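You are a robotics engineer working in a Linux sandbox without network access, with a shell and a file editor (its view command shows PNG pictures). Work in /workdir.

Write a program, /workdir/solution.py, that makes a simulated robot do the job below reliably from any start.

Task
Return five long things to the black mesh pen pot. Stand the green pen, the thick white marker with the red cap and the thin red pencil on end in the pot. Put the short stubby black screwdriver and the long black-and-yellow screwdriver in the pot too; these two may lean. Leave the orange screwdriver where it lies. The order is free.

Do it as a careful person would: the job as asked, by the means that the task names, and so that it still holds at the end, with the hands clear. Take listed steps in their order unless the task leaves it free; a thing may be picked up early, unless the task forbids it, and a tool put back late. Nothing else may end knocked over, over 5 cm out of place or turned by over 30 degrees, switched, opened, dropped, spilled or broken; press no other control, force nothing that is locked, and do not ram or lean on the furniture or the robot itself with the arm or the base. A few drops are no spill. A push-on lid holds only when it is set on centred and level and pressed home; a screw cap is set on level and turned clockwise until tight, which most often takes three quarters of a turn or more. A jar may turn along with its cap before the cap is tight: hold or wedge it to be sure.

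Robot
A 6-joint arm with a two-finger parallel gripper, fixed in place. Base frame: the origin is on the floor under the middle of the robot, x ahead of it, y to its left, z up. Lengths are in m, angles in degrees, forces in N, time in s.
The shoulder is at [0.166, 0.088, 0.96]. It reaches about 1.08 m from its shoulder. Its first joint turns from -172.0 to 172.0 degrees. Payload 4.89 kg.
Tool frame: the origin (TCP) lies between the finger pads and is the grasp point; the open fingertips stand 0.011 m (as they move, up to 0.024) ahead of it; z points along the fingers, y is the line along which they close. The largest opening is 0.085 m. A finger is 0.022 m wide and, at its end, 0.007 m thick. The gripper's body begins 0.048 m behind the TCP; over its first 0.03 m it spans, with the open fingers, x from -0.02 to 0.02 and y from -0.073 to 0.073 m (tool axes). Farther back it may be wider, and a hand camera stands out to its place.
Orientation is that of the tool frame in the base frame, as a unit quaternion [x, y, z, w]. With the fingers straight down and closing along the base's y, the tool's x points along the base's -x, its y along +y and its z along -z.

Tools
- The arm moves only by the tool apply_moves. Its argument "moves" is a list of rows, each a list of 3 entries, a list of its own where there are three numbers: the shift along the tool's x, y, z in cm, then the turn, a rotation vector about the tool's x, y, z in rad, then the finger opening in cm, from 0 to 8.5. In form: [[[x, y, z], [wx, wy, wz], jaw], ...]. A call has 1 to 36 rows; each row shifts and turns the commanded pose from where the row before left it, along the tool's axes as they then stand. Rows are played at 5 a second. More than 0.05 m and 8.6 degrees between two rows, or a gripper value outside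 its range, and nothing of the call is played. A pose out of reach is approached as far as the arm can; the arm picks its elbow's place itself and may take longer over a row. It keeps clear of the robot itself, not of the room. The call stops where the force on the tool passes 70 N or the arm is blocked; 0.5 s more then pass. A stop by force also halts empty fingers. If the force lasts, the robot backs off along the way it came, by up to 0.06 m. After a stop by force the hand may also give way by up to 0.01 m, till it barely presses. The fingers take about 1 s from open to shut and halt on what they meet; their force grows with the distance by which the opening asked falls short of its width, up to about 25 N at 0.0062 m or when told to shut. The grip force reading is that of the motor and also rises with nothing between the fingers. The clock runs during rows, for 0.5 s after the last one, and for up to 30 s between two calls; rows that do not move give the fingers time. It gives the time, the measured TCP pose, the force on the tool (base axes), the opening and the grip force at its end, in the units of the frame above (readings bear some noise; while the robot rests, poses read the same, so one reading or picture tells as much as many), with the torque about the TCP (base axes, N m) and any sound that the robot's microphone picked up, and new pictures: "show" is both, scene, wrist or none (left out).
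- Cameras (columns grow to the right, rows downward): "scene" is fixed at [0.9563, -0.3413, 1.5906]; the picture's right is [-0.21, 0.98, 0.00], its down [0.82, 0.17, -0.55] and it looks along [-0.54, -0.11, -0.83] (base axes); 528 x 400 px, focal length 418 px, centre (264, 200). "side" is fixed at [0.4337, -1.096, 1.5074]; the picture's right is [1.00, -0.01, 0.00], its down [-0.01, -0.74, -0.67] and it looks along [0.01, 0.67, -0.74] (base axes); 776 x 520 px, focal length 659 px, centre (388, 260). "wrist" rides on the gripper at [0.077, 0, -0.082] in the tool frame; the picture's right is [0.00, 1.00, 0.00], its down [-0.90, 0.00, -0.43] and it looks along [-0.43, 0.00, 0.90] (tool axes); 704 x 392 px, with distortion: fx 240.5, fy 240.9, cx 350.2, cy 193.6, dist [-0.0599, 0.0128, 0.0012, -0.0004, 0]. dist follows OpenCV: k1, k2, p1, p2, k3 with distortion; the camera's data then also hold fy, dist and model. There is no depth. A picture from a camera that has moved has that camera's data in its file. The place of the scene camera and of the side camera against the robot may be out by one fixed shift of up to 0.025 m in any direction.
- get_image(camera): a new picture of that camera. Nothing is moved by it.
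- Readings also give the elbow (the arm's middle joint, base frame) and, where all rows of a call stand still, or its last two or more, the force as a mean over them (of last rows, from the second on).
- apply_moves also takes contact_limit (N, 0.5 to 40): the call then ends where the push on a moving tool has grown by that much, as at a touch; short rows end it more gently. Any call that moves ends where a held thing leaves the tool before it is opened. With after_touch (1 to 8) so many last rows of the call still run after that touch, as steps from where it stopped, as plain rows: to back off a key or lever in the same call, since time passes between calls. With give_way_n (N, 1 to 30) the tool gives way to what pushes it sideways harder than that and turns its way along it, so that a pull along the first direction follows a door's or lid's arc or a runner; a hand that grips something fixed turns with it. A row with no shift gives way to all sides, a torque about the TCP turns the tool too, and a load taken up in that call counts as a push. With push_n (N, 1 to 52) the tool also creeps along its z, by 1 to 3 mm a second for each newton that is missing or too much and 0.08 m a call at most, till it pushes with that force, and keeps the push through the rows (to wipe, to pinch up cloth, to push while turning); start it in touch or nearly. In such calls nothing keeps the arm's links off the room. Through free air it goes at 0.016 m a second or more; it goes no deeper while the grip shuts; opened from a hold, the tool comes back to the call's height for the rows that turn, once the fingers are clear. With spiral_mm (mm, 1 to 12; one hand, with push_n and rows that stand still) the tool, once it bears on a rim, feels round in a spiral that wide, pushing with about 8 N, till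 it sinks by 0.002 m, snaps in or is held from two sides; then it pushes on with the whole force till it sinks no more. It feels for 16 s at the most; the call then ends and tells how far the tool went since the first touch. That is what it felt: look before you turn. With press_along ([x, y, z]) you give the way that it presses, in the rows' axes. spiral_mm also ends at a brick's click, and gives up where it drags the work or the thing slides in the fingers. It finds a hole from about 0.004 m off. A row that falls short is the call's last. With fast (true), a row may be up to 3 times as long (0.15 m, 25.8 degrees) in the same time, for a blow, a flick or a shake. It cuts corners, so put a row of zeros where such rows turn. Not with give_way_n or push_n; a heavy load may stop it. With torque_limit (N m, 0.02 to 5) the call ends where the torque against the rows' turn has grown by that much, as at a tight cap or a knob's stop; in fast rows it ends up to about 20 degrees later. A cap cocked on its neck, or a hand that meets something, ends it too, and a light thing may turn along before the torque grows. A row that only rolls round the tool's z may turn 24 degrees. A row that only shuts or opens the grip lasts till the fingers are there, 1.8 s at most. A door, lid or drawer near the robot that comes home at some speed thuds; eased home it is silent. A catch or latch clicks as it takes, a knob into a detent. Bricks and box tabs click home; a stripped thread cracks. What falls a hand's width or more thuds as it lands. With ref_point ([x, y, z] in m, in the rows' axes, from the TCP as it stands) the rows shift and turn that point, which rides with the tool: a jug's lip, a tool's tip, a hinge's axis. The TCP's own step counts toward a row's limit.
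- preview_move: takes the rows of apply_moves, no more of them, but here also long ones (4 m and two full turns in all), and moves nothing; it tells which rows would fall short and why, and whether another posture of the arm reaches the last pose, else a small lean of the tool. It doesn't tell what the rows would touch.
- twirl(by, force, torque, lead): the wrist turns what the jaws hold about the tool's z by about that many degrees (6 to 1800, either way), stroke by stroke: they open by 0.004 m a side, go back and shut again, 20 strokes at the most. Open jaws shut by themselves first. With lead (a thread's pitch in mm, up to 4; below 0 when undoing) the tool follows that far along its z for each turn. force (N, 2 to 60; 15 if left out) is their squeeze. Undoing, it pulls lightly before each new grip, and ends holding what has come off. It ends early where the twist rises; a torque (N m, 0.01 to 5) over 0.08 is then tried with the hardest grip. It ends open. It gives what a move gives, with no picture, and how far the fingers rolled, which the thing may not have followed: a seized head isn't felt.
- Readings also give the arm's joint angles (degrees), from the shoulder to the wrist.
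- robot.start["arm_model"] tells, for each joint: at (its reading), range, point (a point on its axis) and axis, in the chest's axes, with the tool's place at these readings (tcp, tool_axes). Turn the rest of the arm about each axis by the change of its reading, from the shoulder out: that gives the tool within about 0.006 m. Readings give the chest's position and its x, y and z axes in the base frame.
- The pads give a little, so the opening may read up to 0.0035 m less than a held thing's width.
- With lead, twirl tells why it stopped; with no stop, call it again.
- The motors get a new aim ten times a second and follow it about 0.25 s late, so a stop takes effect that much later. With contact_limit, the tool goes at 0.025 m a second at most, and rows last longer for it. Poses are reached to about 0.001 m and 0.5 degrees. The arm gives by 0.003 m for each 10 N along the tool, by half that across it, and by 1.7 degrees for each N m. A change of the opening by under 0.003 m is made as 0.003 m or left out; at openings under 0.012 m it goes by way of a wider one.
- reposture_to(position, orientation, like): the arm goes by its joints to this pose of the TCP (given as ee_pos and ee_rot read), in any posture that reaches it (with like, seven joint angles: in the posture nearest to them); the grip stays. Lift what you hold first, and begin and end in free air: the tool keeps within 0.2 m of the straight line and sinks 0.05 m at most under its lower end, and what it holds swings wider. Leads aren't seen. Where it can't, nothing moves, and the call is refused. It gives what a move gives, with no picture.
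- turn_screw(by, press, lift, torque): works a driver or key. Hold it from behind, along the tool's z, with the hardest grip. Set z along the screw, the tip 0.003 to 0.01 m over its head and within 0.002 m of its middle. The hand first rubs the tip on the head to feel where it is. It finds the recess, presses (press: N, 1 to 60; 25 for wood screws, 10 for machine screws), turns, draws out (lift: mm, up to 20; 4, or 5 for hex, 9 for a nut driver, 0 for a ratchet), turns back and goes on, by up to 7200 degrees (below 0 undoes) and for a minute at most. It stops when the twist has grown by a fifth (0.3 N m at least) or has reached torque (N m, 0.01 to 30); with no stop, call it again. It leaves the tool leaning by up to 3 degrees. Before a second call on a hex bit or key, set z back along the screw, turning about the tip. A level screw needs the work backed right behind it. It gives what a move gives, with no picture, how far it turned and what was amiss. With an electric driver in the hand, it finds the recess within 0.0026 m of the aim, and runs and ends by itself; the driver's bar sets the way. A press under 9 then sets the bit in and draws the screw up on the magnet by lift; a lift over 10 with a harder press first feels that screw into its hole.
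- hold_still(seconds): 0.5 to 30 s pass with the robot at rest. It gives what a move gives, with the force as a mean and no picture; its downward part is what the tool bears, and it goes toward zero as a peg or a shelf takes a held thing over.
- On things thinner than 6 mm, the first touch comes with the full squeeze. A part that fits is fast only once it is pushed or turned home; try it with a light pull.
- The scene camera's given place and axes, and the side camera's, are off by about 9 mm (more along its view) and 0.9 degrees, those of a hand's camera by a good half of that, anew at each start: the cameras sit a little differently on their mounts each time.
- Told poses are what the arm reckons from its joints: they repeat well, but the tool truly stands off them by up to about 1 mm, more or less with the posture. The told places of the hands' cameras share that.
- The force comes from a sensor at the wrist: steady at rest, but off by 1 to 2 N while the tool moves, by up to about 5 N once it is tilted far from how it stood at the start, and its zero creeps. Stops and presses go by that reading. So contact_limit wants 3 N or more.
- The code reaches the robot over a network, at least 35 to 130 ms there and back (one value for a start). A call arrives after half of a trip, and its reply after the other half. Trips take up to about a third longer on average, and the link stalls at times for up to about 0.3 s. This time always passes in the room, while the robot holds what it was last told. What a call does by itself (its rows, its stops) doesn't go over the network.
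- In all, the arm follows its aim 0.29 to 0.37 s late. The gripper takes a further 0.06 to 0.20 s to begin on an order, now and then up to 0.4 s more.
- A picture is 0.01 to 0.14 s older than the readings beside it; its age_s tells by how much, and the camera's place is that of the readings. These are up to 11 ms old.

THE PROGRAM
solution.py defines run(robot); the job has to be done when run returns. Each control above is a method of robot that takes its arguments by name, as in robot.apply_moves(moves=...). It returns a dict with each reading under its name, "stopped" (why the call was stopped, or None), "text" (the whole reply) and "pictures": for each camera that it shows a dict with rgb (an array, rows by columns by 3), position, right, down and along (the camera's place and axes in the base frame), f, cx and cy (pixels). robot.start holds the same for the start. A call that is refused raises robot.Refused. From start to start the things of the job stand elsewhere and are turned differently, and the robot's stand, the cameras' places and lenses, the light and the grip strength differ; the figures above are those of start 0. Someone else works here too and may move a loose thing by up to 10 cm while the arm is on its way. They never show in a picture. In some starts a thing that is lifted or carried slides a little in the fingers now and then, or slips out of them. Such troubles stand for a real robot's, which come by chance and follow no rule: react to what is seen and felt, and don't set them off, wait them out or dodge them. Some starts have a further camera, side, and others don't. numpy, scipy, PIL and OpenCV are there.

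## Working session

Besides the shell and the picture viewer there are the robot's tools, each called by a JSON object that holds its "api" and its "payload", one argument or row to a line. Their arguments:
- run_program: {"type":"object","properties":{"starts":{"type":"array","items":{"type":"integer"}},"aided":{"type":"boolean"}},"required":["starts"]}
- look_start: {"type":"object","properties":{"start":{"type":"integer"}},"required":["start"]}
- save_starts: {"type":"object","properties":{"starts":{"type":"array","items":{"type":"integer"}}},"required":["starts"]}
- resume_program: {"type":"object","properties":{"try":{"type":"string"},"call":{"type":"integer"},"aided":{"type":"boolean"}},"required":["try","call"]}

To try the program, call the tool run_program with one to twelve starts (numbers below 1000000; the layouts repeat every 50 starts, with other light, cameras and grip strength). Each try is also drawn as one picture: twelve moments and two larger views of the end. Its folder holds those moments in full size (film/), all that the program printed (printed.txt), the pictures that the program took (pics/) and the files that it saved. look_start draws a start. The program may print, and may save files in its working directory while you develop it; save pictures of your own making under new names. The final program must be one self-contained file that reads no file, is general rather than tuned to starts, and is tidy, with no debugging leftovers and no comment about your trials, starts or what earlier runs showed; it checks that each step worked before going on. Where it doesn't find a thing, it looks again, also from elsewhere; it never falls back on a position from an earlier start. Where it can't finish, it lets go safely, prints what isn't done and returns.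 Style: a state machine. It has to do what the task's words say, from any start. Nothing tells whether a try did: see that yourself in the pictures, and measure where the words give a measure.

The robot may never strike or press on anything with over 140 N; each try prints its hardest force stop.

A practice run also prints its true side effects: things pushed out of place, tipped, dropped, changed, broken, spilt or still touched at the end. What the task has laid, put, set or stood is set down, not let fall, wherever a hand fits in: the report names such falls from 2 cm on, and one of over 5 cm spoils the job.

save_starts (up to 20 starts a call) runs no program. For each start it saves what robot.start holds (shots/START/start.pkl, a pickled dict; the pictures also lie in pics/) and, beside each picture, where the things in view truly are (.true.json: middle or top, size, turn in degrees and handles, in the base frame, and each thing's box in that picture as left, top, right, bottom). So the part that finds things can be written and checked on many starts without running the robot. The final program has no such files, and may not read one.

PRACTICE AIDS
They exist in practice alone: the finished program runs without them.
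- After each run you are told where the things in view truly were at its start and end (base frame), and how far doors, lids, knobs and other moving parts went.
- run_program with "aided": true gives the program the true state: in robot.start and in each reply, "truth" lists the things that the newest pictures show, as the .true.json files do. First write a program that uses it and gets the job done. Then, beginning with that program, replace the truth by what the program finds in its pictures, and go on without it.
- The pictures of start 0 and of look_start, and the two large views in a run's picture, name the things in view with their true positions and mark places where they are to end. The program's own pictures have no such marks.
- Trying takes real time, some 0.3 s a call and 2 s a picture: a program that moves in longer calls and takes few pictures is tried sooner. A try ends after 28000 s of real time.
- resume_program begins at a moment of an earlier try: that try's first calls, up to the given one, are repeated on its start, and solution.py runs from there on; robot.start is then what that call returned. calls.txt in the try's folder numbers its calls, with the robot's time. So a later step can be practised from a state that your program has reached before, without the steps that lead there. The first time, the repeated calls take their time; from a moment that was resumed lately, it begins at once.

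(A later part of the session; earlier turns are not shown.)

```bash
cd /workdir && cat src/h_job.py
```

```text
# ---------------------------------------------------------------- the job

MAX_TRIES = 16
MAX_TROUBLES = 40
MAX_LEAN = 22 * DEG
FIRST_LOOKS, FURTHER_LOOKS = ((-60, 40), (0, 5), (60, 40)), ((100, 35), (0, 45), (-100, 35))  # bearings and slopes


class Job:
    """The state machine. Each state is a method that returns the next state, or None at the end."""

    def __init__(self, robot):
        self.robot = robot
        self.arm = Arm(robot)
        self.room = Room(self.arm.kin)
        self.eyes = Eyes(robot, self.arm, self.room)
        self.centre = None  # of the part of the bench where the job is
        self.kind = self.grip = self.slot = self.laid = None
        self.tries = dict.fromkeys(KINDS, 0)
        self.troubles = 0
        self.unchecked = False  # the pot has been worked in since the last look into it
        self.put_off = set()  # things that wait till another has been taken
        self.missed = []  # grips that have come up empty
        self.blocked = []  # feet in the pot, from its middle, that didn't reach the bottom

    def run(self):
        state = self.choose
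        while state is not None:
            try:
                state = state()
            except (Trouble, self.robot.Refused) as trouble:
                print(f"{state.__name__}: {trouble}")
                self.troubles += 1
                state = self.recover if self.troubles < MAX_TROUBLES + 5 else None
        for kind in KINDS:
            if kind not in self.room.potted:
                print(f"Not done: the {kind.name} is not in the pot.")
            elif self.room.potted[kind].score < POTTED_SEEN[kind]:
                print(f"Not sure: the {kind.name} went into the pot, but shows neither there nor on the bench.")
            elif self.leans(kind):
                print(f"Not done: the {kind.name} leans by {self.room.potted[kind].lean() / DEG:.0f} degrees.")

    def leans(self, kind):
        rod = self.room.potted[kind]
        return kind in STANDING and rod.score > POTTED_SEEN[kind] and rod.lean() > MAX_LEAN

    def choose(self):
        """Decide what comes next."""
        room, holding = self.room, self.arm.held is not None
        if self.troubles >= MAX_TROUBLES:
            return self.put_back if holding else None
        if self.centre is None:
            return self.survey
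        if not room.pot_found:
            return self.search_pot
        if holding:
            return self.carry if self.grip.potting and len(self.blocked) < 4 else self.put_back
        if self.unchecked:
            return self.verify
        todo = [kind for kind in KINDS if (kind not in room.potted or self.leans(kind)) and self.tries[kind] < MAX_TRIES]
        if not todo:
            return None
        if self.put_off.issuperset(todo):
            self.put_off.clear()
        self.kind = next(kind for kind in todo if kind not in self.put_off)
        self.tries[self.kind] += 1
        if self.kind in room.potted:
            return self.straighten
        return self.approach if self.kind in room.lying else self.search

    # -------- finding

    def survey(self):
        """Look the bench over, calibrate the hand camera on its mottled top, and find the pot and the things."""
        room, eyes = self.room, self.eyes
        places, aim = eyes.from_afar([kind for kind in KINDS if kind.bands])
        centre = (np.min(places, axis=0) + np.max(places, axis=0)) / 2 if len(places) > 2 else aim
        centre[2] = room.bench
        views = eyes.look_round(centre, 0.25, 6)
        for twist, slant in ((-80, 30), (0, 0), (80, 30)):
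            views += eyes.look(centre, 0.3, twist, slant)
        eyes.mount, room.bench = calibrate(views, room.bench)
        self.centre = np.append(centre[:2], room.bench)
        eyes.locate_pot(views, centre, 0.52)
        for kind in reversed(KINDS):
            eyes.locate(kind, views, centre, 0.55)
        return self.choose

    def sweeps(self, hints):
        """Ever wider looks: yields the views, and the middle and radius of what they show."""
        for spot in hints:
            spot = np.append(spot[:2], self.room.bench)
            yield self.eyes.look_round(spot, 0.06, 2, 0.32), spot, 0.3
        yield self.eyes.look_round(self.centre, 0.25, 7), self.centre, 0.55
        yield self.eyes.look_round(self.centre, 0.3, 9, 0.3, 15), self.centre, 0.6

    def search_pot(self):
        hints = [] if self.room.pot is None else [self.room.pot]
        if not any(self.eyes.locate_pot(*sweep) for sweep in self.sweeps(hints)):
            print("The pen pot is nowhere to be seen.")
            self.troubles = MAX_TROUBLES
        return self.choose

    def search(self):
        """Look for the thing on the bench, then in the pot, where it may have fallen."""
        kind, room = self.kind, self.room
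        hints = [room.last_seen[kind].centre] if kind in room.last_seen else []
        hints += self.eyes.from_afar([kind])[0] if kind.bands else []
        if any(self.eyes.locate(kind, *sweep) for sweep in self.sweeps(hints)):
            return self.approach
        views = self.look_into_pot(FIRST_LOOKS)
        inside = max((fit_potted(Rod(kind, room.pot + kind.half * UP, way * UP), views, room.pot) for way in (1, -1)),
                     key=lambda rod: rod.score)
        if inside.score > POTTED_SEEN[kind] + 0.1:
            room.potted[kind] = inside
        else:
            print(f"The {kind.name} is nowhere to be seen.")
            self.tries[kind] += MAX_TRIES // 4
            self.put_off.add(kind)
            room.lookalikes.clear()
        return self.choose

    # -------- taking

    def plan_grip(self):
        """Choose a grip for the pot if there is one, else one to lay the thing better; the present one if it fits."""
        room, rod = self.room, self.room.lying[self.kind]
        grips = sorted(potting_grips(self.kind) + moving_grips(self.kind),
                       key=lambda grip: (sum(grip.like(other) for other in self.missed) // 2, not grip.potting,
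                                         self.arm.pose.apart(grip.pose(rod, room.bench))[1] > 8 * DEG))
        for margin, grip in itertools.product((5 * MM, 0), grips):
            if grip.fits(room, rod, margin):
                self.grip, self.laid = grip, None if grip.potting else plan_lay(room, rod, grip)
                if grip.potting or self.laid:
                    return grip.pose(rod, room.bench)
        self.put_off.add(self.kind)
        raise Trouble(f"there is no way to take the {self.kind.name}")

    def approach(self):
        """Come down over the thing in two steps, finding it anew at each."""
        arm, room, kind = self.arm, self.room, self.kind
        pose = self.plan_grip()
        arm.opening = self.grip.opening
        self.eyes.swing_to(room.above(pose, arm.load()))
        for rise in (HOVER, 0):
            view = self.eyes.snap()
            before = room.lying.pop(kind)
            if not self.eyes.track(before, [view]):
                room.lookalikes.append(before)
                raise Trouble(f"the {kind.name} is not where it was seen")
            pose = self.plan_grip()
            over = Pose(np.append(pose.p[:2], arm.pose.p[2]), pose.R)
            distance, angle = arm.pose.apart(over)
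            if distance > 0.015 or angle > 12 * DEG:
                return self.recover
            arm.opening = self.grip.opening
            arm.straight(over)
            if rise and arm.straight(pose.shifted(rise * UP), touch=6):
                self.missed.append(self.grip)
                raise Trouble("the hand met something on its way down")
        return self.take

    def take(self):
        """Feel for the bench with the fingertips, shut them just above it and lift."""
        arm, room, kind = self.arm, self.room, self.kind
        pose = self.grip.pose(room.lying[kind], room.bench)
        seen = room.lying[kind].seen_from(pose)
        self.missed.append(self.grip)
        if arm.straight(pose.shifted(6 * MM * UP), touch=5) or arm.straight(pose.shifted(-6 * MM * UP), MM, touch=3):
            pose = pose.shifted(max(arm.pose.p[2] + 1.5 * MM - pose.p[2], -3 * MM) * UP)
        arm.straight(pose)
        room.lookalikes.append(room.lying.pop(kind))
        self.shut_on(seen)
        self.draw_out()
        return self.carry if self.grip.potting else self.lay

    def straighten(self):
        """Take a thing that leans too far by its top, and draw it out of the pot to stand it anew."""
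        arm, room, rod = self.arm, self.room, self.room.potted[self.kind]
        self.tries[self.kind] += 1
        plan = plan_regrip(room, rod)
        if plan is None:
            self.put_off.add(self.kind)
            raise Trouble(f"there is no way to take the {self.kind.name} where it stands")
        self.grip, pose = plan
        arm.opening, self.unchecked = self.grip.opening, True
        self.eyes.swing_to(room.above(backed_off(pose), arm.load()))
        if arm.straight(backed_off(pose), touch=4) or arm.straight(pose, touch=3):
            raise Trouble("the hand met something on its way in")
        self.shut_on(rod.seen_from(pose))
        del room.potted[self.kind]
        arm.straight(drawn_along(pose, rod), 0.01)
        self.draw_out()
        return self.carry

    def shut_on(self, seen):
        """Shut the fingers on a thing that was seen here in the tool frame; they bring it to their middle."""
        self.arm.set_opening(0)
        if not self.gripping():
            raise Trouble(f"the fingers missed the {self.kind.name}")
        self.arm.held = Rod(self.kind, seen.centre * [1, 0, 1], unit(seen.axis * [1, 0, 1]))
        for record in (self.room.lookalikes, self.missed, self.blocked, self.put_off):
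            record.clear()

    def gripping(self):
        return max(2 * MM, self.grip.width / 2 - 2 * MM) < self.arm.gap < self.grip.width + 6 * MM

    def draw_out(self):
        self.arm.straight(self.room.above(self.arm.pose, self.arm.load()))

    def let_go(self):
        gap = self.arm.gap
        for spare in (4 * MM, 10 * MM):
            self.arm.set_opening(gap + spare)
        self.arm.held = None

    # -------- setting down

    def put_back(self):
        self.laid = self.room.last_seen[self.kind]
        return self.lay

    def lay(self):
        """Set the held thing down on the bench."""
        arm, room, laid = self.arm, self.room, self.laid
        pose = pose_holding(arm.held, 0, laid.centre, laid.axis, np.cross(self.grip.end * laid.axis, UP))
        self.eyes.swing_to(room.above(pose, arm.load()))
        if not arm.straight(pose.shifted(0.008 * UP), touch=5):
            arm.straight(pose.shifted(-0.012 * UP), MM, touch=3)
        arm.straight(arm.pose.shifted(MM * UP))
        self.let_go()
        room.note_lying(laid)
        self.draw_out()
        return self.choose

    def carry(self):
        """Bring the thing near the pot, find the pot anew and choose a free part of it."""
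        arm, room = self.arm, self.room
        aside = heading(bearing(room.pot - arm.kin.base) + math.pi / 2)
        aside *= math.copysign(0.07, aside @ (self.centre - room.pot))
        if not self.eyes.locate_pot(self.eyes.look(room.pot + aside, 0.3, 0, 15), room.pot, NEARBY):
            raise Trouble("the pot doesn't show where it was")
        self.slot = plan_slot(room, arm.held, self.grip, arm.gap, self.blocked)
        if self.slot is None:
            print(f"The {self.kind.name} doesn't go into the pot as it is held.")
            return self.put_back
        return self.insert

    def slot_pose(self, height):
        return self.slot.pose(self.room.pot, self.arm.held, self.grip.end, height)

    def insert(self):
        """Lower the thing till its foot meets the pot's bottom, once the pot has shown to be still there."""
        arm, room, eyes = self.arm, self.room, self.eyes
        self.blocked.append(self.slot.radius * heading(self.slot.angle))
        self.unchecked = True
        eyes.swing_to(room.above(self.slot_pose(0.04), arm.load()))
        if not arm.straight(self.slot_pose(POT_HEIGHT + 0.012), touch=5) and not eyes.pot_strayed():
            if not arm.follow([self.slot_pose(height) for height in np.linspace(0.102, 0.006, 15)], touch=4):
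                arm.straight(self.slot_pose(-0.028), MM, touch=3)
            foot = arm.held.moved(arm.pose).at(self.grip.end * self.kind.half)
            if foot[2] - room.bench - POT_FLOOR < 0.012:
                return self.release
        raise Trouble(f"the {self.kind.name} didn't get to the bottom of the pot")

    def release(self):
        arm, room = self.arm, self.room
        arm.straight(arm.pose.shifted(0.7 * MM * UP))
        room.potted[self.kind] = arm.held.moved(arm.pose)
        self.let_go()
        arm.straight(backed_off(arm.pose), 0.01)
        self.draw_out()
        return self.verify

    # -------- checking

    def look_into_pot(self, looks):
        distance = self.room.pot_top() - self.room.bench + 0.1
        return [view for look in looks for view in self.eyes.look(self.room.pot + 0.07 * UP, distance, *look)]

    def verify(self):
        """Look into the pot from several sides. What doesn't show there is looked for on the bench."""
        room, views = self.room, []
        for looks in (FIRST_LOOKS, FURTHER_LOOKS):
            views += self.look_into_pot(looks)
            if not self.eyes.locate_pot(views, room.pot, NEARBY):
                raise Trouble("the pot doesn't show where it was")
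            hidden = self.eyes.track_potted(views)
            if not hidden:
                break
        views += self.eyes.look_round(self.centre, 0.22, 5) if hidden else []
        for rod in hidden:
            if self.eyes.locate(rod.kind, views, room.pot, 0.5, THING_SEEN if rod.kind.bands else PLAINLY_SEEN):
                del room.potted[rod.kind]
        self.unchecked = False
        return self.choose

    def recover(self):
        """Get the hand clear after a step went wrong."""
        arm, room = self.arm, self.room
        if arm.held is not None:
            arm.set_opening(0)
            if not self.gripping():
                room.last_seen[self.kind] = self.kind.lying(arm.held.moved(arm.pose).centre, 0, room.bench)
                arm.held = None
        if arm.held is None and arm.opening == 0:
            arm.set_opening(self.grip.opening)
        if room.headroom(place_spheres(arm.load(), arm.pose)) < 0:
            self.draw_out()
        return self.choose


def run(robot):
    Job(robot).run()
```

```bash
cd /workdir && tail -n +52 runs/016_start18/trace.txt | cut -c1-140
```

```text
 131   274 take     slant 45 place -42 gap 11.9
 133   278 carry    locate_pot ok 0.62 err [2. 3.]
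 133   278 carry    slot r 14 az -165 hand 0 -> insert
 136   284 insert   pot_strayed ok 0.00 err [2. 3.]
 138   292 insert     touch foot [-7. 12. -1.] F [0.9, -3.4, 2.5]
 138   292 insert   -> release
 149   310 verify   locate_pot ok 0.62 err [1. 2.]
 149   310 verify     stub 0.43 lean 4 az 66 err -3 0 -1 yaw -130 true 7
 149   310 verify     mark 0.63 lean 0 az -12 err 2 2 3 yaw -9 true 1
 149   310 verify     pen 0.54 lean 8 az -179 err 0 1 -2 yaw -2 true 8
 151   316 approach locate pncl 0.84 [ 0.602 -0.377] err 4 0 -0 yaw 0
 154   321 approach locate pncl 0.87 [ 0.602 -0.377] err 4 0 -0 yaw 0
 155   322 approach pncl end -1 slant 45 potting 1 -> take
 157   327 take       touch dz -1.7 F [0.8, -1.9, 2.8]
 160   332 take     slant 45 place 50 gap 7.5
 162   337 carry    locate_pot ok 0.57 err [1. 3.]
 162   337 carry    slot r 16 az 118 hand 0 -> insert
 165   343 insert   pot_strayed ok 0.00 err [1. 3.]
 167   350 insert     touch foot [12. 10.  4.] F [0.8, -3.1, 3.3]
 167   350 insert   -> release
 178   366 verify   locate_pot ok 0.60 err [1. 2.]
 178   366 verify     stub 0.43 lean 4 az 66 err -3 0 -1 yaw -130 true 7
 178   366 verify     mark 0.63 lean 1 az -73 err 2 -1 3 yaw -76 true 0
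 178   366 verify     pen 0.52 lean 8 az -175 err 0 1 -2 yaw 2 true 8
 178   366 verify     pncl 0.60 lean 10 az 121 err 2 0 -2 yaw 1 true 6
 180   375 approach locate drvr 0.75 [ 0.404 -0.635] err 1 2 -2 yaw -0
 183   384 approach locate drvr 0.64 [ 0.403 -0.636] err 0 1 -2 yaw -1
 183   384 approach drvr end 1 slant 90 potting 0 -> recover
 186   388 approach locate drvr 0.71 [ 0.404 -0.635] err 1 2 -2 yaw 0
 186   388 approach drvr end 1 slant 90 potting 0 -> recover
 189   393 approach locate drvr 0.69 [ 0.404 -0.635] err 1 2 -2 yaw -0
 192   401 approach locate drvr 0.66 [ 0.403 -0.636] err 1 1 -2 yaw -0
 192   401 approach drvr end 1 slant 90 potting 0 -> recover
 195   406 approach locate drvr 0.74 [ 0.403 -0.635] err 1 2 -2 yaw -1
 195   406 approach drvr end 1 slant 90 potting 0 -> recover
 198   410 approach locate drvr 0.66 [ 0.404 -0.635] err 1 1 -2 yaw -0
 201   419 approach locate drvr 0.64 [ 0.403 -0.636] err 0 1 -2 yaw -0
 201   419 approach drvr end 1 slant 90 potting 0 -> recover
 204   423 approach locate drvr 0.70 [ 0.404 -0.635] err 1 2 -2 yaw -0
 204   423 approach drvr end 1 slant 90 potting 0 -> recover
 207   428 approach locate drvr 0.70 [ 0.404 -0.635] err 1 2 -2 yaw -0
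 210   436 approach locate drvr 0.64 [ 0.403 -0.636] err 0 1 -2 yaw -0
 210   436 approach drvr end 1 slant 90 potting 0 -> recover
 213   441 approach locate drvr 0.65 [ 0.404 -0.635] err 2 2 -2 yaw -1
 213   441 approach drvr end 1 slant 90 potting 0 -> recover
 216   445 approach locate drvr 0.70 [ 0.404 -0.635] err 2 2 -2 yaw -0
 219   454 approach locate drvr 0.60 [ 0.403 -0.636] err 1 1 -2 yaw -0
 219   454 approach drvr end 1 slant 90 potting 0 -> recover
 222   458 approach locate drvr 0.67 [ 0.404 -0.635] err 1 2 -2 yaw -0
 222   458 approach drvr end 1 slant 90 potting 0 -> recover
 225   463 approach locate drvr 0.62 [ 0.404 -0.635] err 1 2 -2 yaw -0
 225   463 approach drvr end 1 slant 90 potting 0 -> recover
 228   467 approach locate drvr 0.66 [ 0.404 -0.635] err 1 1 -2 yaw -0
 228   467 approach drvr end 1 slant 90 potting 0 -> recover
 230   470 approach locate drvr 0.70 [ 0.404 -0.635] err 1 2 -2 yaw -0
 233   478 approach locate drvr 0.59 [ 0.403 -0.636] err 0 1 -2 yaw -0
 233   478 approach drvr end 1 slant 90 potting 0 -> recover
 236   483 approach locate drvr 0.63 [ 0.404 -0.635] err 1 2 -2 yaw -0
 236   483 approach drvr end 1 slant 90 potting 0 -> recover
 239   487 approach locate drvr 0.71 [ 0.403 -0.635] err 1 2 -2 yaw 0
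 239   487 approach drvr end 1 slant 90 potting 0 -> recover
 241   490 approach locate drvr 0.67 [ 0.404 -0.635] err 1 2 -2 yaw -0
 241   490 approach drvr end 1 slant 90 potting 0 -> recover
```

```bash
cd /workdir && cat src/a_head.py src/b_things.py src/b_things2.py src/d_arm.py src/e_room.py
```

```text
"""Return five long things to the mesh pen pot.

Each thing is taken near one end with the hand tilted along it, swung upright,
lowered into its own part of the pot till it touches the bottom, and let go.
All places come from the cameras: the things are modelled as bodies of
revolution with coloured bands, and the pot as two wire rings.

Lengths are in metres and angles in radians unless a name says otherwise.
"""
import contextlib
import copy
import itertools
import math
from dataclasses import dataclass

import cv2
import numpy as np
from scipy.optimize import least_squares
from scipy.spatial.transform import Rotation

MM = 0.001
DEG = math.pi / 180
UP = np.array([0.0, 0.0, 1.0])


# ---------------------------------------------------------------- geometry

def unit(v):
    v = np.asarray(v, float)
    return v / np.maximum(np.linalg.norm(v, axis=-1, keepdims=True), 1e-12)


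def heading(angle):
    """Level unit vector(s) at this angle from the base's x axis."""
    angle = np.asarray(angle, float)
    return np.stack([np.cos(angle), np.sin(angle), np.zeros_like(angle)], -1)


def bearing(v):
    return math.atan2(v[1], v[0])


def turn(rotvec):
    return Rotation.from_rotvec(rotvec).as_matrix()


def turn_between(a, b):
    """Rotation vector, in the axes of a, that takes orientation a to b."""
    return Rotation.from_matrix(a.T @ b).as_rotvec()


def axes_from(z, x):
    """Orientation with this z axis and an x axis as near as can be to x."""
    z = unit(z)
    x = unit(x - z * (x @ z))
    return np.column_stack([x, np.cross(z, x), z])


@dataclass
class Pose:
    p: np.ndarray
    R: np.ndarray

    def apply(self, points):
        return np.asarray(points) @ self.R.T + self.p

    def local(self, points):
        return (np.asarray(points) - self.p) @ self.R

    def shifted(self, shift):
        return Pose(self.p + shift, self.R)

    def towards(self, other, share):
        return Pose(self.p + share * (other.p - self.p), self.R @ turn(share * turn_between(self.R, other.R)))

    def apart(self, other):
        return np.linalg.norm(other.p - self.p), np.linalg.norm(turn_between(self.R, other.R))


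# ---------------------------------------------------------------- the things

LIGHT, RED, GREEN, YELLOW, TINT, WARM = range(6)

BENCH_HEIGHT = 0.75  # nominal; measured at the start
POT_HEIGHT = 0.098
POT_RADIUS = 0.040
POT_BORE = 0.0375
POT_FLOOR = 0.003


@dataclass(frozen=True)
class Kind:
    """A long thing. Its figures are in mm and degrees; places run along its axis from its middle."""
    name: str
    outline: tuple  # (place, radius)
    bands: tuple  # (from, to, colour)
    rest: float  # height of its middle when it lies
    pitch: float  # slope of its axis when it lies
    balance: float  # place to hold it at when it is only moved
    grips: tuple  # (end that goes into the pot first, place of the fingertips)
    slants: tuple  # slopes of the fingers as they take it, best first
    slot: tuple  # its foot in the pot: distance from the middle, and bearing as seen from the robot

    @property
    def half(self):
        return self.outline[-1][0] * MM

    def radius(self, place):
        return np.interp(np.asarray(place) / MM, *zip(*self.outline)) * MM

    def lying_axis(self, angle):
        return math.cos(self.pitch * DEG) * heading(angle) + math.sin(self.pitch * DEG) * UP

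    def lying(self, spot, angle, bench):
        return Rod(self, np.array([spot[0], spot[1], bench + self.rest * MM]), self.lying_axis(angle))


STUBBY = Kind("stubby screwdriver",
              outline=((-47.5, 11), (-44, 15.3), (-38, 17.2), (-22, 16.7), (-8, 13), (0, 13.6), (3.9, 10), (4, 3),
                       (41, 3), (47.5, 1)),
              bands=(),
              rest=14.5, pitch=-8.5, balance=-26, grips=((-1, 27),), slants=(35, 40, 30), slot=(17.5, 18))
MARKER = Kind("marker",
              outline=((-67.5, 8.5), (18, 8.7), (20, 9.3), (62, 9.2), (67.5, 5)),
              bands=((-67.5, -62, RED), (-62, 18, LIGHT), (20, 67, RED)),
              rest=9.2, pitch=0, balance=0, grips=((-1, 44),), slants=(45, 55, 65), slot=(22, -78))
PEN = Kind("pen",
           outline=((-71, 2.4), (-64.1, 2.4), (-64, 4), (-60, 5), (54, 4.8), (71, 0.8)),
           bands=((-64, -14, GREEN), (-12, 19, GREEN)),
           rest=5.0, pitch=0, balance=0, grips=((-1, 40), (1, -42)), slants=(45, 55, 65), slot=(14, -135))
PENCIL = Kind("pencil",
              outline=((-87, 3.6), (71, 3.9), (87, 0.8)),
              bands=((-87, -78, LIGHT), (-65.5, 71, RED), (72.5, 84, LIGHT)),
              rest=3.8, pitch=0, balance=0, grips=((-1, 50), (1, -50)), slants=(45, 55, 65), slot=(16, 118))
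DRIVER = Kind("long screwdriver",
              outline=((-109, 7), (-105, 13), (-97, 16.5), (-52, 16), (-26, 12.6), (-8, 13.6), (-0.6, 9), (-0.5, 2.6),
                       (109, 2.6)),
              bands=((-109, -91.5, YELLOW), (-25.5, -0.5, YELLOW)),
              rest=12.8, pitch=-3.3, balance=-45, grips=((1, -52),), slants=(45, 55, 65, 75), slot=(10, 175))
KINDS = (STUBBY, MARKER, PEN, PENCIL, DRIVER)  # shortest first, so the hand always works above the rest
STANDING = (MARKER, PEN, PENCIL)


@dataclass
class Rod:
    """Where a long thing is, and how well the pictures bore that out."""
    kind: Kind
    centre: np.ndarray
    axis: np.ndarray
    score: float = 0.0

    def at(self, place):
        return self.centre + np.asarray(place)[..., None] * self.axis

    def spheres(self):
        places = np.linspace(-self.kind.half, self.kind.half, 25)
        radii = np.minimum(self.kind.radius(places), np.maximum(self.kind.half - abs(places), 2 * MM))
        return np.column_stack([self.at(places), radii])

    def moved(self, pose):
        return Rod(self.kind, pose.apply(self.centre), pose.R @ self.axis, self.score)

    def seen_from(self, pose):
        return Rod(self.kind, pose.local(self.centre), self.axis @ pose.R, self.score)

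    def apart(self, other):
        """The larger of the distances between their like ends."""
        ends = np.array([-1, 1]) * self.kind.half
        return float(np.linalg.norm(self.at(ends) - other.at(ends), axis=1).max())

    def overlap(self, other):
        """The share of its length that, seen from above, lies within the other."""
        mine, theirs = self.spheres(), other.spheres()
        off = np.linalg.norm(mine[:, None, :2] - theirs[:, :2], axis=2) - theirs[:, 3]
        return float((off.min(axis=1) < 3 * MM).mean())

    def lean(self):
        return math.acos(min(abs(self.axis[2]), 1))


# ---------------------------------------------------------------- the hand

FINGER_HALF_WIDTH = 0.011
WIDE_OPEN = 0.085


def fingertip_reach(gap):
    """How far the fingertips stand ahead of the TCP; they move on an arc."""
    return math.sqrt(0.0575 ** 2 - (gap / 2 - 0.0057) ** 2) - 0.0333


def hand_spheres(gap):
    """Fingers, gripper body and camera as rows of (x, y, z, radius) in the tool frame."""
    tip, half = fingertip_reach(gap), gap / 2
    finger = [(0.007, half + 0.004, tip - back, 0.004) for back in (0.004, 0.011, 0.018, 0.026)]
    finger += [(0.007, half + out, tip - back, 0.0065)
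               for out, back in ((0.008, 0.032), (0.016, 0.041), (0.025, 0.051))]
    finger += [(0.012, half + 0.007, tip - 0.047, 0.008), (0.006, half / 2 + 0.041, -0.048, 0.012),
               (0.006, 0.058, -0.068, 0.014), (0.006, 0.05, -0.088, 0.016), (0.008, 0.02, -0.06, 0.014)]
    rows = [(sx * x, sy * y, z, r) for x, y, z, r in finger for sx in (-1, 1) for sy in (-1, 1)]
    rows += [(0, 0, -0.1, 0.042), (0, 0, -0.135, 0.045), (0.08, 0, -0.09, 0.026), (0.055, 0, -0.105, 0.02)]
    return np.array(rows)


def hand_outline(gap, tool):
    """Corner points of convex solids that hold the parts of the hand in the hand camera's sight."""
    tip, half = fingertip_reach(gap), gap / 2
    parts = [[(0.0125, half - 0.001, tip + 0.002), (0.0125, half + 0.011, tip + 0.002),
              (0.0125, half - 0.001, tip - 0.04), (0.0125, half + 0.016, tip - 0.04)],
             [(0.016, half - 0.001, tip - 0.033), (0.016, half + 0.033, tip - 0.041),
              (0.022, half - 0.001, tip - 0.05), (0.022, 0.004, -0.075), (0.022, 0.078, -0.062)],
             [(0.03, 0, -0.062), (0.03, 0.045, -0.062), (0.03, 0, -0.075), (0.03, 0.045, -0.075)]]
    return [tool.apply([(sx * x, sy * y, z) for x, y, z in part for sx in (-1, 1)])
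            for part in parts for sy in (-1, 1)]


# ---------------------------------------------------------------- the arm

class Kinematics:
    """Closed-form model of the six-joint arm, elbow up and wrist unflipped."""

    def __init__(self, start):
        model = start["arm_model"]
        chest = np.array(start["chest position"])
        point = np.array(model["point"]) + chest
        axis = np.array(model["axis"])
        side = axis[1]

        def across(v, direction):
            return np.linalg.norm(v - direction * (v @ direction))

        self.base = point[0]
        self.shoulder_offset = (point[1] - point[0]) @ side
        self.wrist_offset = (point[5] - point[0]) @ side
        self.upper_arm = across(point[3] - point[1], side)
        self.forearm = across(point[4] - point[3], side)
        self.wrist = across(point[6] - point[5], axis[6])
        self.hand = (np.array(model["tcp"]) + chest - point[5]) @ axis[6]
        self.limits = np.delete(np.array(model["range"]), 2, axis=0) * DEG

    def joints(self, pose):
        """Joint angles for a pose, or None if it is out of reach or near a limit."""
        z = pose.R[:, 2]
        centre = pose.p - self.hand * z - self.base
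        radius = math.hypot(centre[0], centre[1])
        if radius < self.wrist_offset + 0.1:
            return None
        q1 = bearing(centre) - math.asin(self.wrist_offset / radius)
        out, side = heading(q1), heading(q1 + math.pi / 2)
        link = unit(np.cross(z, side))
        target = centre - self.wrist * link
        r, h = target @ out, target[2]
        bend = (r * r + h * h - self.upper_arm ** 2 - self.forearm ** 2) / (2 * self.upper_arm * self.forearm)
        if abs(bend) > 0.985 or abs(z @ side) > 0.94:
            return None
        q3 = math.acos(bend)
        q2 = math.atan2(r, h) - math.atan2(self.forearm * math.sin(q3), self.upper_arm + self.forearm * bend)
        q = np.array([q1, q2, q3, q2 + q3 - math.atan2(-link[2], link @ out), math.acos(z @ side),
                      math.atan2(link @ pose.R[:, 1], -link @ pose.R[:, 0])])
        inside = np.all(q > self.limits[:, 0] + DEG) and np.all(q < self.limits[:, 1] - DEG)
        return q if inside else None

    def forward(self, q):
        """The tool's pose, and the arm's links as rows of (x, y, z, radius)."""
        out, side = heading(q[0]), heading(q[0] + math.pi / 2)
        elbow = self.base + self.upper_arm * (math.sin(q[1]) * out + math.cos(q[1]) * UP)
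        wrist = elbow + self.forearm * (math.sin(q[1] + q[2]) * out + math.cos(q[1] + q[2]) * UP)
        pitch = q[1] + q[2] - q[3]
        link = math.cos(pitch) * out - math.sin(pitch) * UP
        z = math.cos(q[4]) * side + math.sin(q[4]) * np.cross(side, link)
        x = -math.cos(q[5]) * link - math.sin(q[5]) * np.cross(z, link)
        knuckle = wrist + self.wrist_offset * side
        centre = knuckle + self.wrist * link
        balls = [elbow + self.shoulder_offset * side, *np.linspace(elbow, wrist, 9)[:-1],
                 wrist - 0.02 * side, wrist + 0.06 * side, knuckle - 0.02 * link, knuckle + 0.05 * link,
                 centre - 0.02 * z, centre + 0.03 * z, centre + 0.07 * z]
        radii = [0.065] * 3 + [0.05] * 6 + [0.058] * 5 + [0.048] * 2
        return Pose(centre + self.hand * z, axes_from(z, x)), np.column_stack([balls, radii])


class Trouble(Exception):
    """A step didn't go as planned."""


class FellShort(Trouble):
    """The arm didn't get to where it was sent, though nothing stopped it."""


class Arm:
    """Plays paths of tool poses on the robot and keeps its latest readings."""

    def __init__(self, robot):
        self.robot = robot
        self.kin = Kinematics(robot.start)
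        self.opening = WIDE_OPEN
        self.held = None  # what is in the fingers, in the tool frame
        self.read(robot.start)

    def read(self, reply):
        self.pose = Pose(np.array(reply["ee_pos"]), Rotation.from_quat(reply["ee_rot"]).as_matrix())
        self.gap = reply["finger_gap"]
        self.q = np.delete(np.array(reply["joint angles"]), 2) * DEG

    def load(self):
        """Spheres of the hand and of what it holds, in the tool frame."""
        if self.held is None:
            return hand_spheres(self.opening)
        return np.vstack([hand_spheres(self.gap), self.held.spheres()])

    def follow(self, path, touch=None):
        """One row for each pose of the path. With touch, in N, it ends at a push that hard and returns True."""
        options = {"contact_limit": touch} if touch else {}
        for first in range(0, len(path), 36):
            rows, last = [], self.pose
            for pose in path[first:first + 36]:
                rows.append([(last.local(pose.p) * 100).tolist(), turn_between(last.R, pose.R).tolist(),
                             self.opening * 100])
                last = pose
            reply = self.robot.apply_moves(moves=rows, **options)
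            self.read(reply)
            if touch and "as much as was asked" in (reply["stopped"] or ""):
                return True
            if reply["stopped"]:
                raise Trouble(reply["stopped"])
            if self.held is not None and self.gap < 2 * MM:
                raise Trouble("the fingers are empty")
            distance, angle = self.pose.apart(last)
            if distance > 0.012 or angle > 5 * DEG:
                raise FellShort("the arm fell short of where it was sent")
        return False

    def straight(self, goal, step=0.025, touch=None):
        distance, angle = self.pose.apart(goal)
        count = max(1, math.ceil(distance / step), math.ceil(angle / (200 * step * DEG)))
        return self.follow([self.pose.towards(goal, (i + 1) / count) for i in range(count)], touch)

    def set_opening(self, opening):
        self.opening = min(opening, WIDE_OPEN)
        self.read(self.robot.apply_moves(moves=[[[0, 0, 0], [0, 0, 0], self.opening * 100]]))


# ---------------------------------------------------------------- the room

CLUTTER_HEIGHT = 0.04  # what else lies about near the job is no taller
RAISED = 0.11
STRAY = 0.1  # someone else may have moved a thing this far
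STAND_MIDDLE, STAND_HALF, STAND_DROP = np.array([0.025, 0.0]), np.array([0.155, 0.18]), 0.163
MAST, MAST_RADIUS = np.array([-0.088, -0.13]), 0.055  # the robot's own mast, with the berth that the arm gives it


def place_spheres(spheres, pose):
    return np.column_stack([pose.apply(spheres[:, :3]), spheres[:, 3]])


def gap_between(a, b):
    """Least distance between two sets of spheres."""
    return float((np.linalg.norm(a[:, None, :3] - b[None, :, :3], axis=2) - a[:, None, 3] - b[None, :, 3]).min())


class Room:
    """What is known to stand where, and how clear of it a pose keeps."""

    def __init__(self, kin):
        self.kin = kin
        self.bench = BENCH_HEIGHT
        self.pot = None  # middle of its underside
        self.pot_found = False  # at the latest look for it
        self.lying = {}
        self.potted = {}
        self.last_seen = {}
        self.lookalikes = []  # poses at which a thing seemed to be, but wasn't on a closer look

    def note_lying(self, rod):
        self.lying[rod.kind] = self.last_seen[rod.kind] = rod

    def note_pot(self, place):
        for rod in self.potted.values():
            rod.centre = rod.centre + place - self.pot
        self.pot = place

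    def pot_gap(self, spheres, hollow=False):
        if self.pot is None:
            return 1.0
        local = spheres[:, :3] - self.pot
        radius = np.hypot(local[:, 0], local[:, 1])
        sideways = np.maximum(radius - POT_RADIUS, POT_BORE - radius if hollow else 0)
        return float((np.hypot(np.maximum(sideways, 0), np.maximum(local[:, 2] - POT_HEIGHT, 0)) - spheres[:, 3]).min())

    def things_gap(self, spheres, skip=None):
        rods = [rod for kind, rod in {**self.lying, **self.potted}.items() if kind is not skip]
        return min([gap_between(spheres, rod.spheres()) for rod in rods], default=1.0)

    def stand_gap(self, spheres):
        beside = np.linalg.norm(np.maximum(abs(spheres[:, :2] - STAND_MIDDLE) - STAND_HALF, 0), axis=1)
        plate = np.hypot(beside, np.maximum(spheres[:, 2] - (self.kin.base[2] - STAND_DROP), 0))
        local = spheres[:, :3] - self.kin.base
        column = np.hypot(np.hypot(local[:, 0], local[:, 1]), np.maximum(local[:, 2], 0)) - 0.08
        return float((np.minimum(plate, column) - spheres[:, 3]).min())

    def clears_mast(self, q):
        links = self.kin.forward(q)[1]
        return (np.linalg.norm(links[:, :2] - MAST, axis=1) - links[:, 3]).min() > MAST_RADIUS

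    def arm_fits(self, pose):
        q = self.kin.joints(pose)
        if q is None:
            return False
        links = self.kin.forward(q)[1]
        return bool((links[:, 2] - links[:, 3]).min() > self.bench + CLUTTER_HEIGHT and self.stand_gap(links) > 0.025
                    and self.clears_mast(q) and min(self.pot_gap(links), self.things_gap(links)) > 0.015)

    def hand_gap(self, pose, opening, skip=None, hollow=False):
        hand = place_spheres(hand_spheres(opening), pose)
        return min(self.pot_gap(hand, hollow), self.things_gap(hand, skip))

    def pot_top(self):
        return max([self.bench + POT_HEIGHT] + [rod.spheres()[:, 2].max() for rod in self.potted.values()])

    def headroom(self, spheres):
        """How far these spheres are above where anything could be in their way."""
        near = True if self.pot is None else (np.linalg.norm(spheres[:, :2] - self.pot[:2], axis=1) - spheres[:, 3]
                                              < POT_RADIUS + STRAY)
        floor = np.where(near, self.pot_top() + 0.02, self.bench + CLUTTER_HEIGHT + 0.02)
        return float((spheres[:, 2] - spheres[:, 3] - floor).min())

    def above(self, pose, load):
        """The pose straight above this one from which the hand can swing away."""
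        return pose.shifted(max(RAISED, -self.headroom(place_spheres(load, pose))) * UP)

    def postures_between(self, start, goal):
        """The wrist turns evenly, while the tool keeps as near to the straight line as it can."""
        even = np.linspace(start, goal, int(abs(goal - start).max() / (3 * DEG)) + 2)
        poses = [self.kin.forward(q)[0] for q in even]
        direct = np.linspace(poses[0].p, poses[-1].p, len(even))
        for share in (1, 0.5):
            line = [self.kin.joints(pose.shifted(share * (p - pose.p))) for pose, p in zip(poses, direct)]
            if all(q is not None and self.clears_mast(q) for q in line) and abs(np.diff(line, axis=0)).max() < 9 * DEG:
                return np.array(line)
        return even

    def swing(self, start, goal, load):
        """A path between two postures, arched over whatever is in the way.

        load holds the spheres of the hand and of what it carries. The path comes in rows of a playable size.
        """
        line = self.postures_between(start, goal)
        count = len(line)
        by_shoulder = np.clip(line[:, 1:2] / (30 * DEG), 0, 1)  # an upright upper arm leaves it to the elbow
        rise = by_shoulder * [0, -1, 0, -1, 0, 0] + (1 - by_shoulder) * [0, 0, -1, -1, 0, 0]
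        need = np.zeros(count)
        for i, q in enumerate(line):
            for need[i] in np.arange(0, 40, 1.0) * DEG:
                pose, links = self.kin.forward(q + need[i] * rise[i])
                spheres = np.vstack([links, place_spheres(load, pose)])
                if self.headroom(spheres) >= 0 and self.stand_gap(spheres) > 0.02:
                    break
        steps = abs(np.arange(count)[:, None] - np.arange(count))
        arch = np.maximum((need - 0.7 * DEG * steps).max(axis=1), 0)
        corners = np.vstack([start, line + arch[:, None] * rise, goal])
        path, last = [], self.kin.forward(start)[0]
        for a, b in zip(corners, corners[1:]):
            for q in np.linspace(a, b, int(abs(b - a).max() / (0.4 * DEG)) + 2)[1:]:
                pose = self.kin.forward(q)[0]
                distance, angle = last.apart(pose)
                if distance > 0.03 or angle > 6.5 * DEG:
                    path.append(pose)
                    last = pose
        return path + [self.kin.forward(goal)[0]]
```

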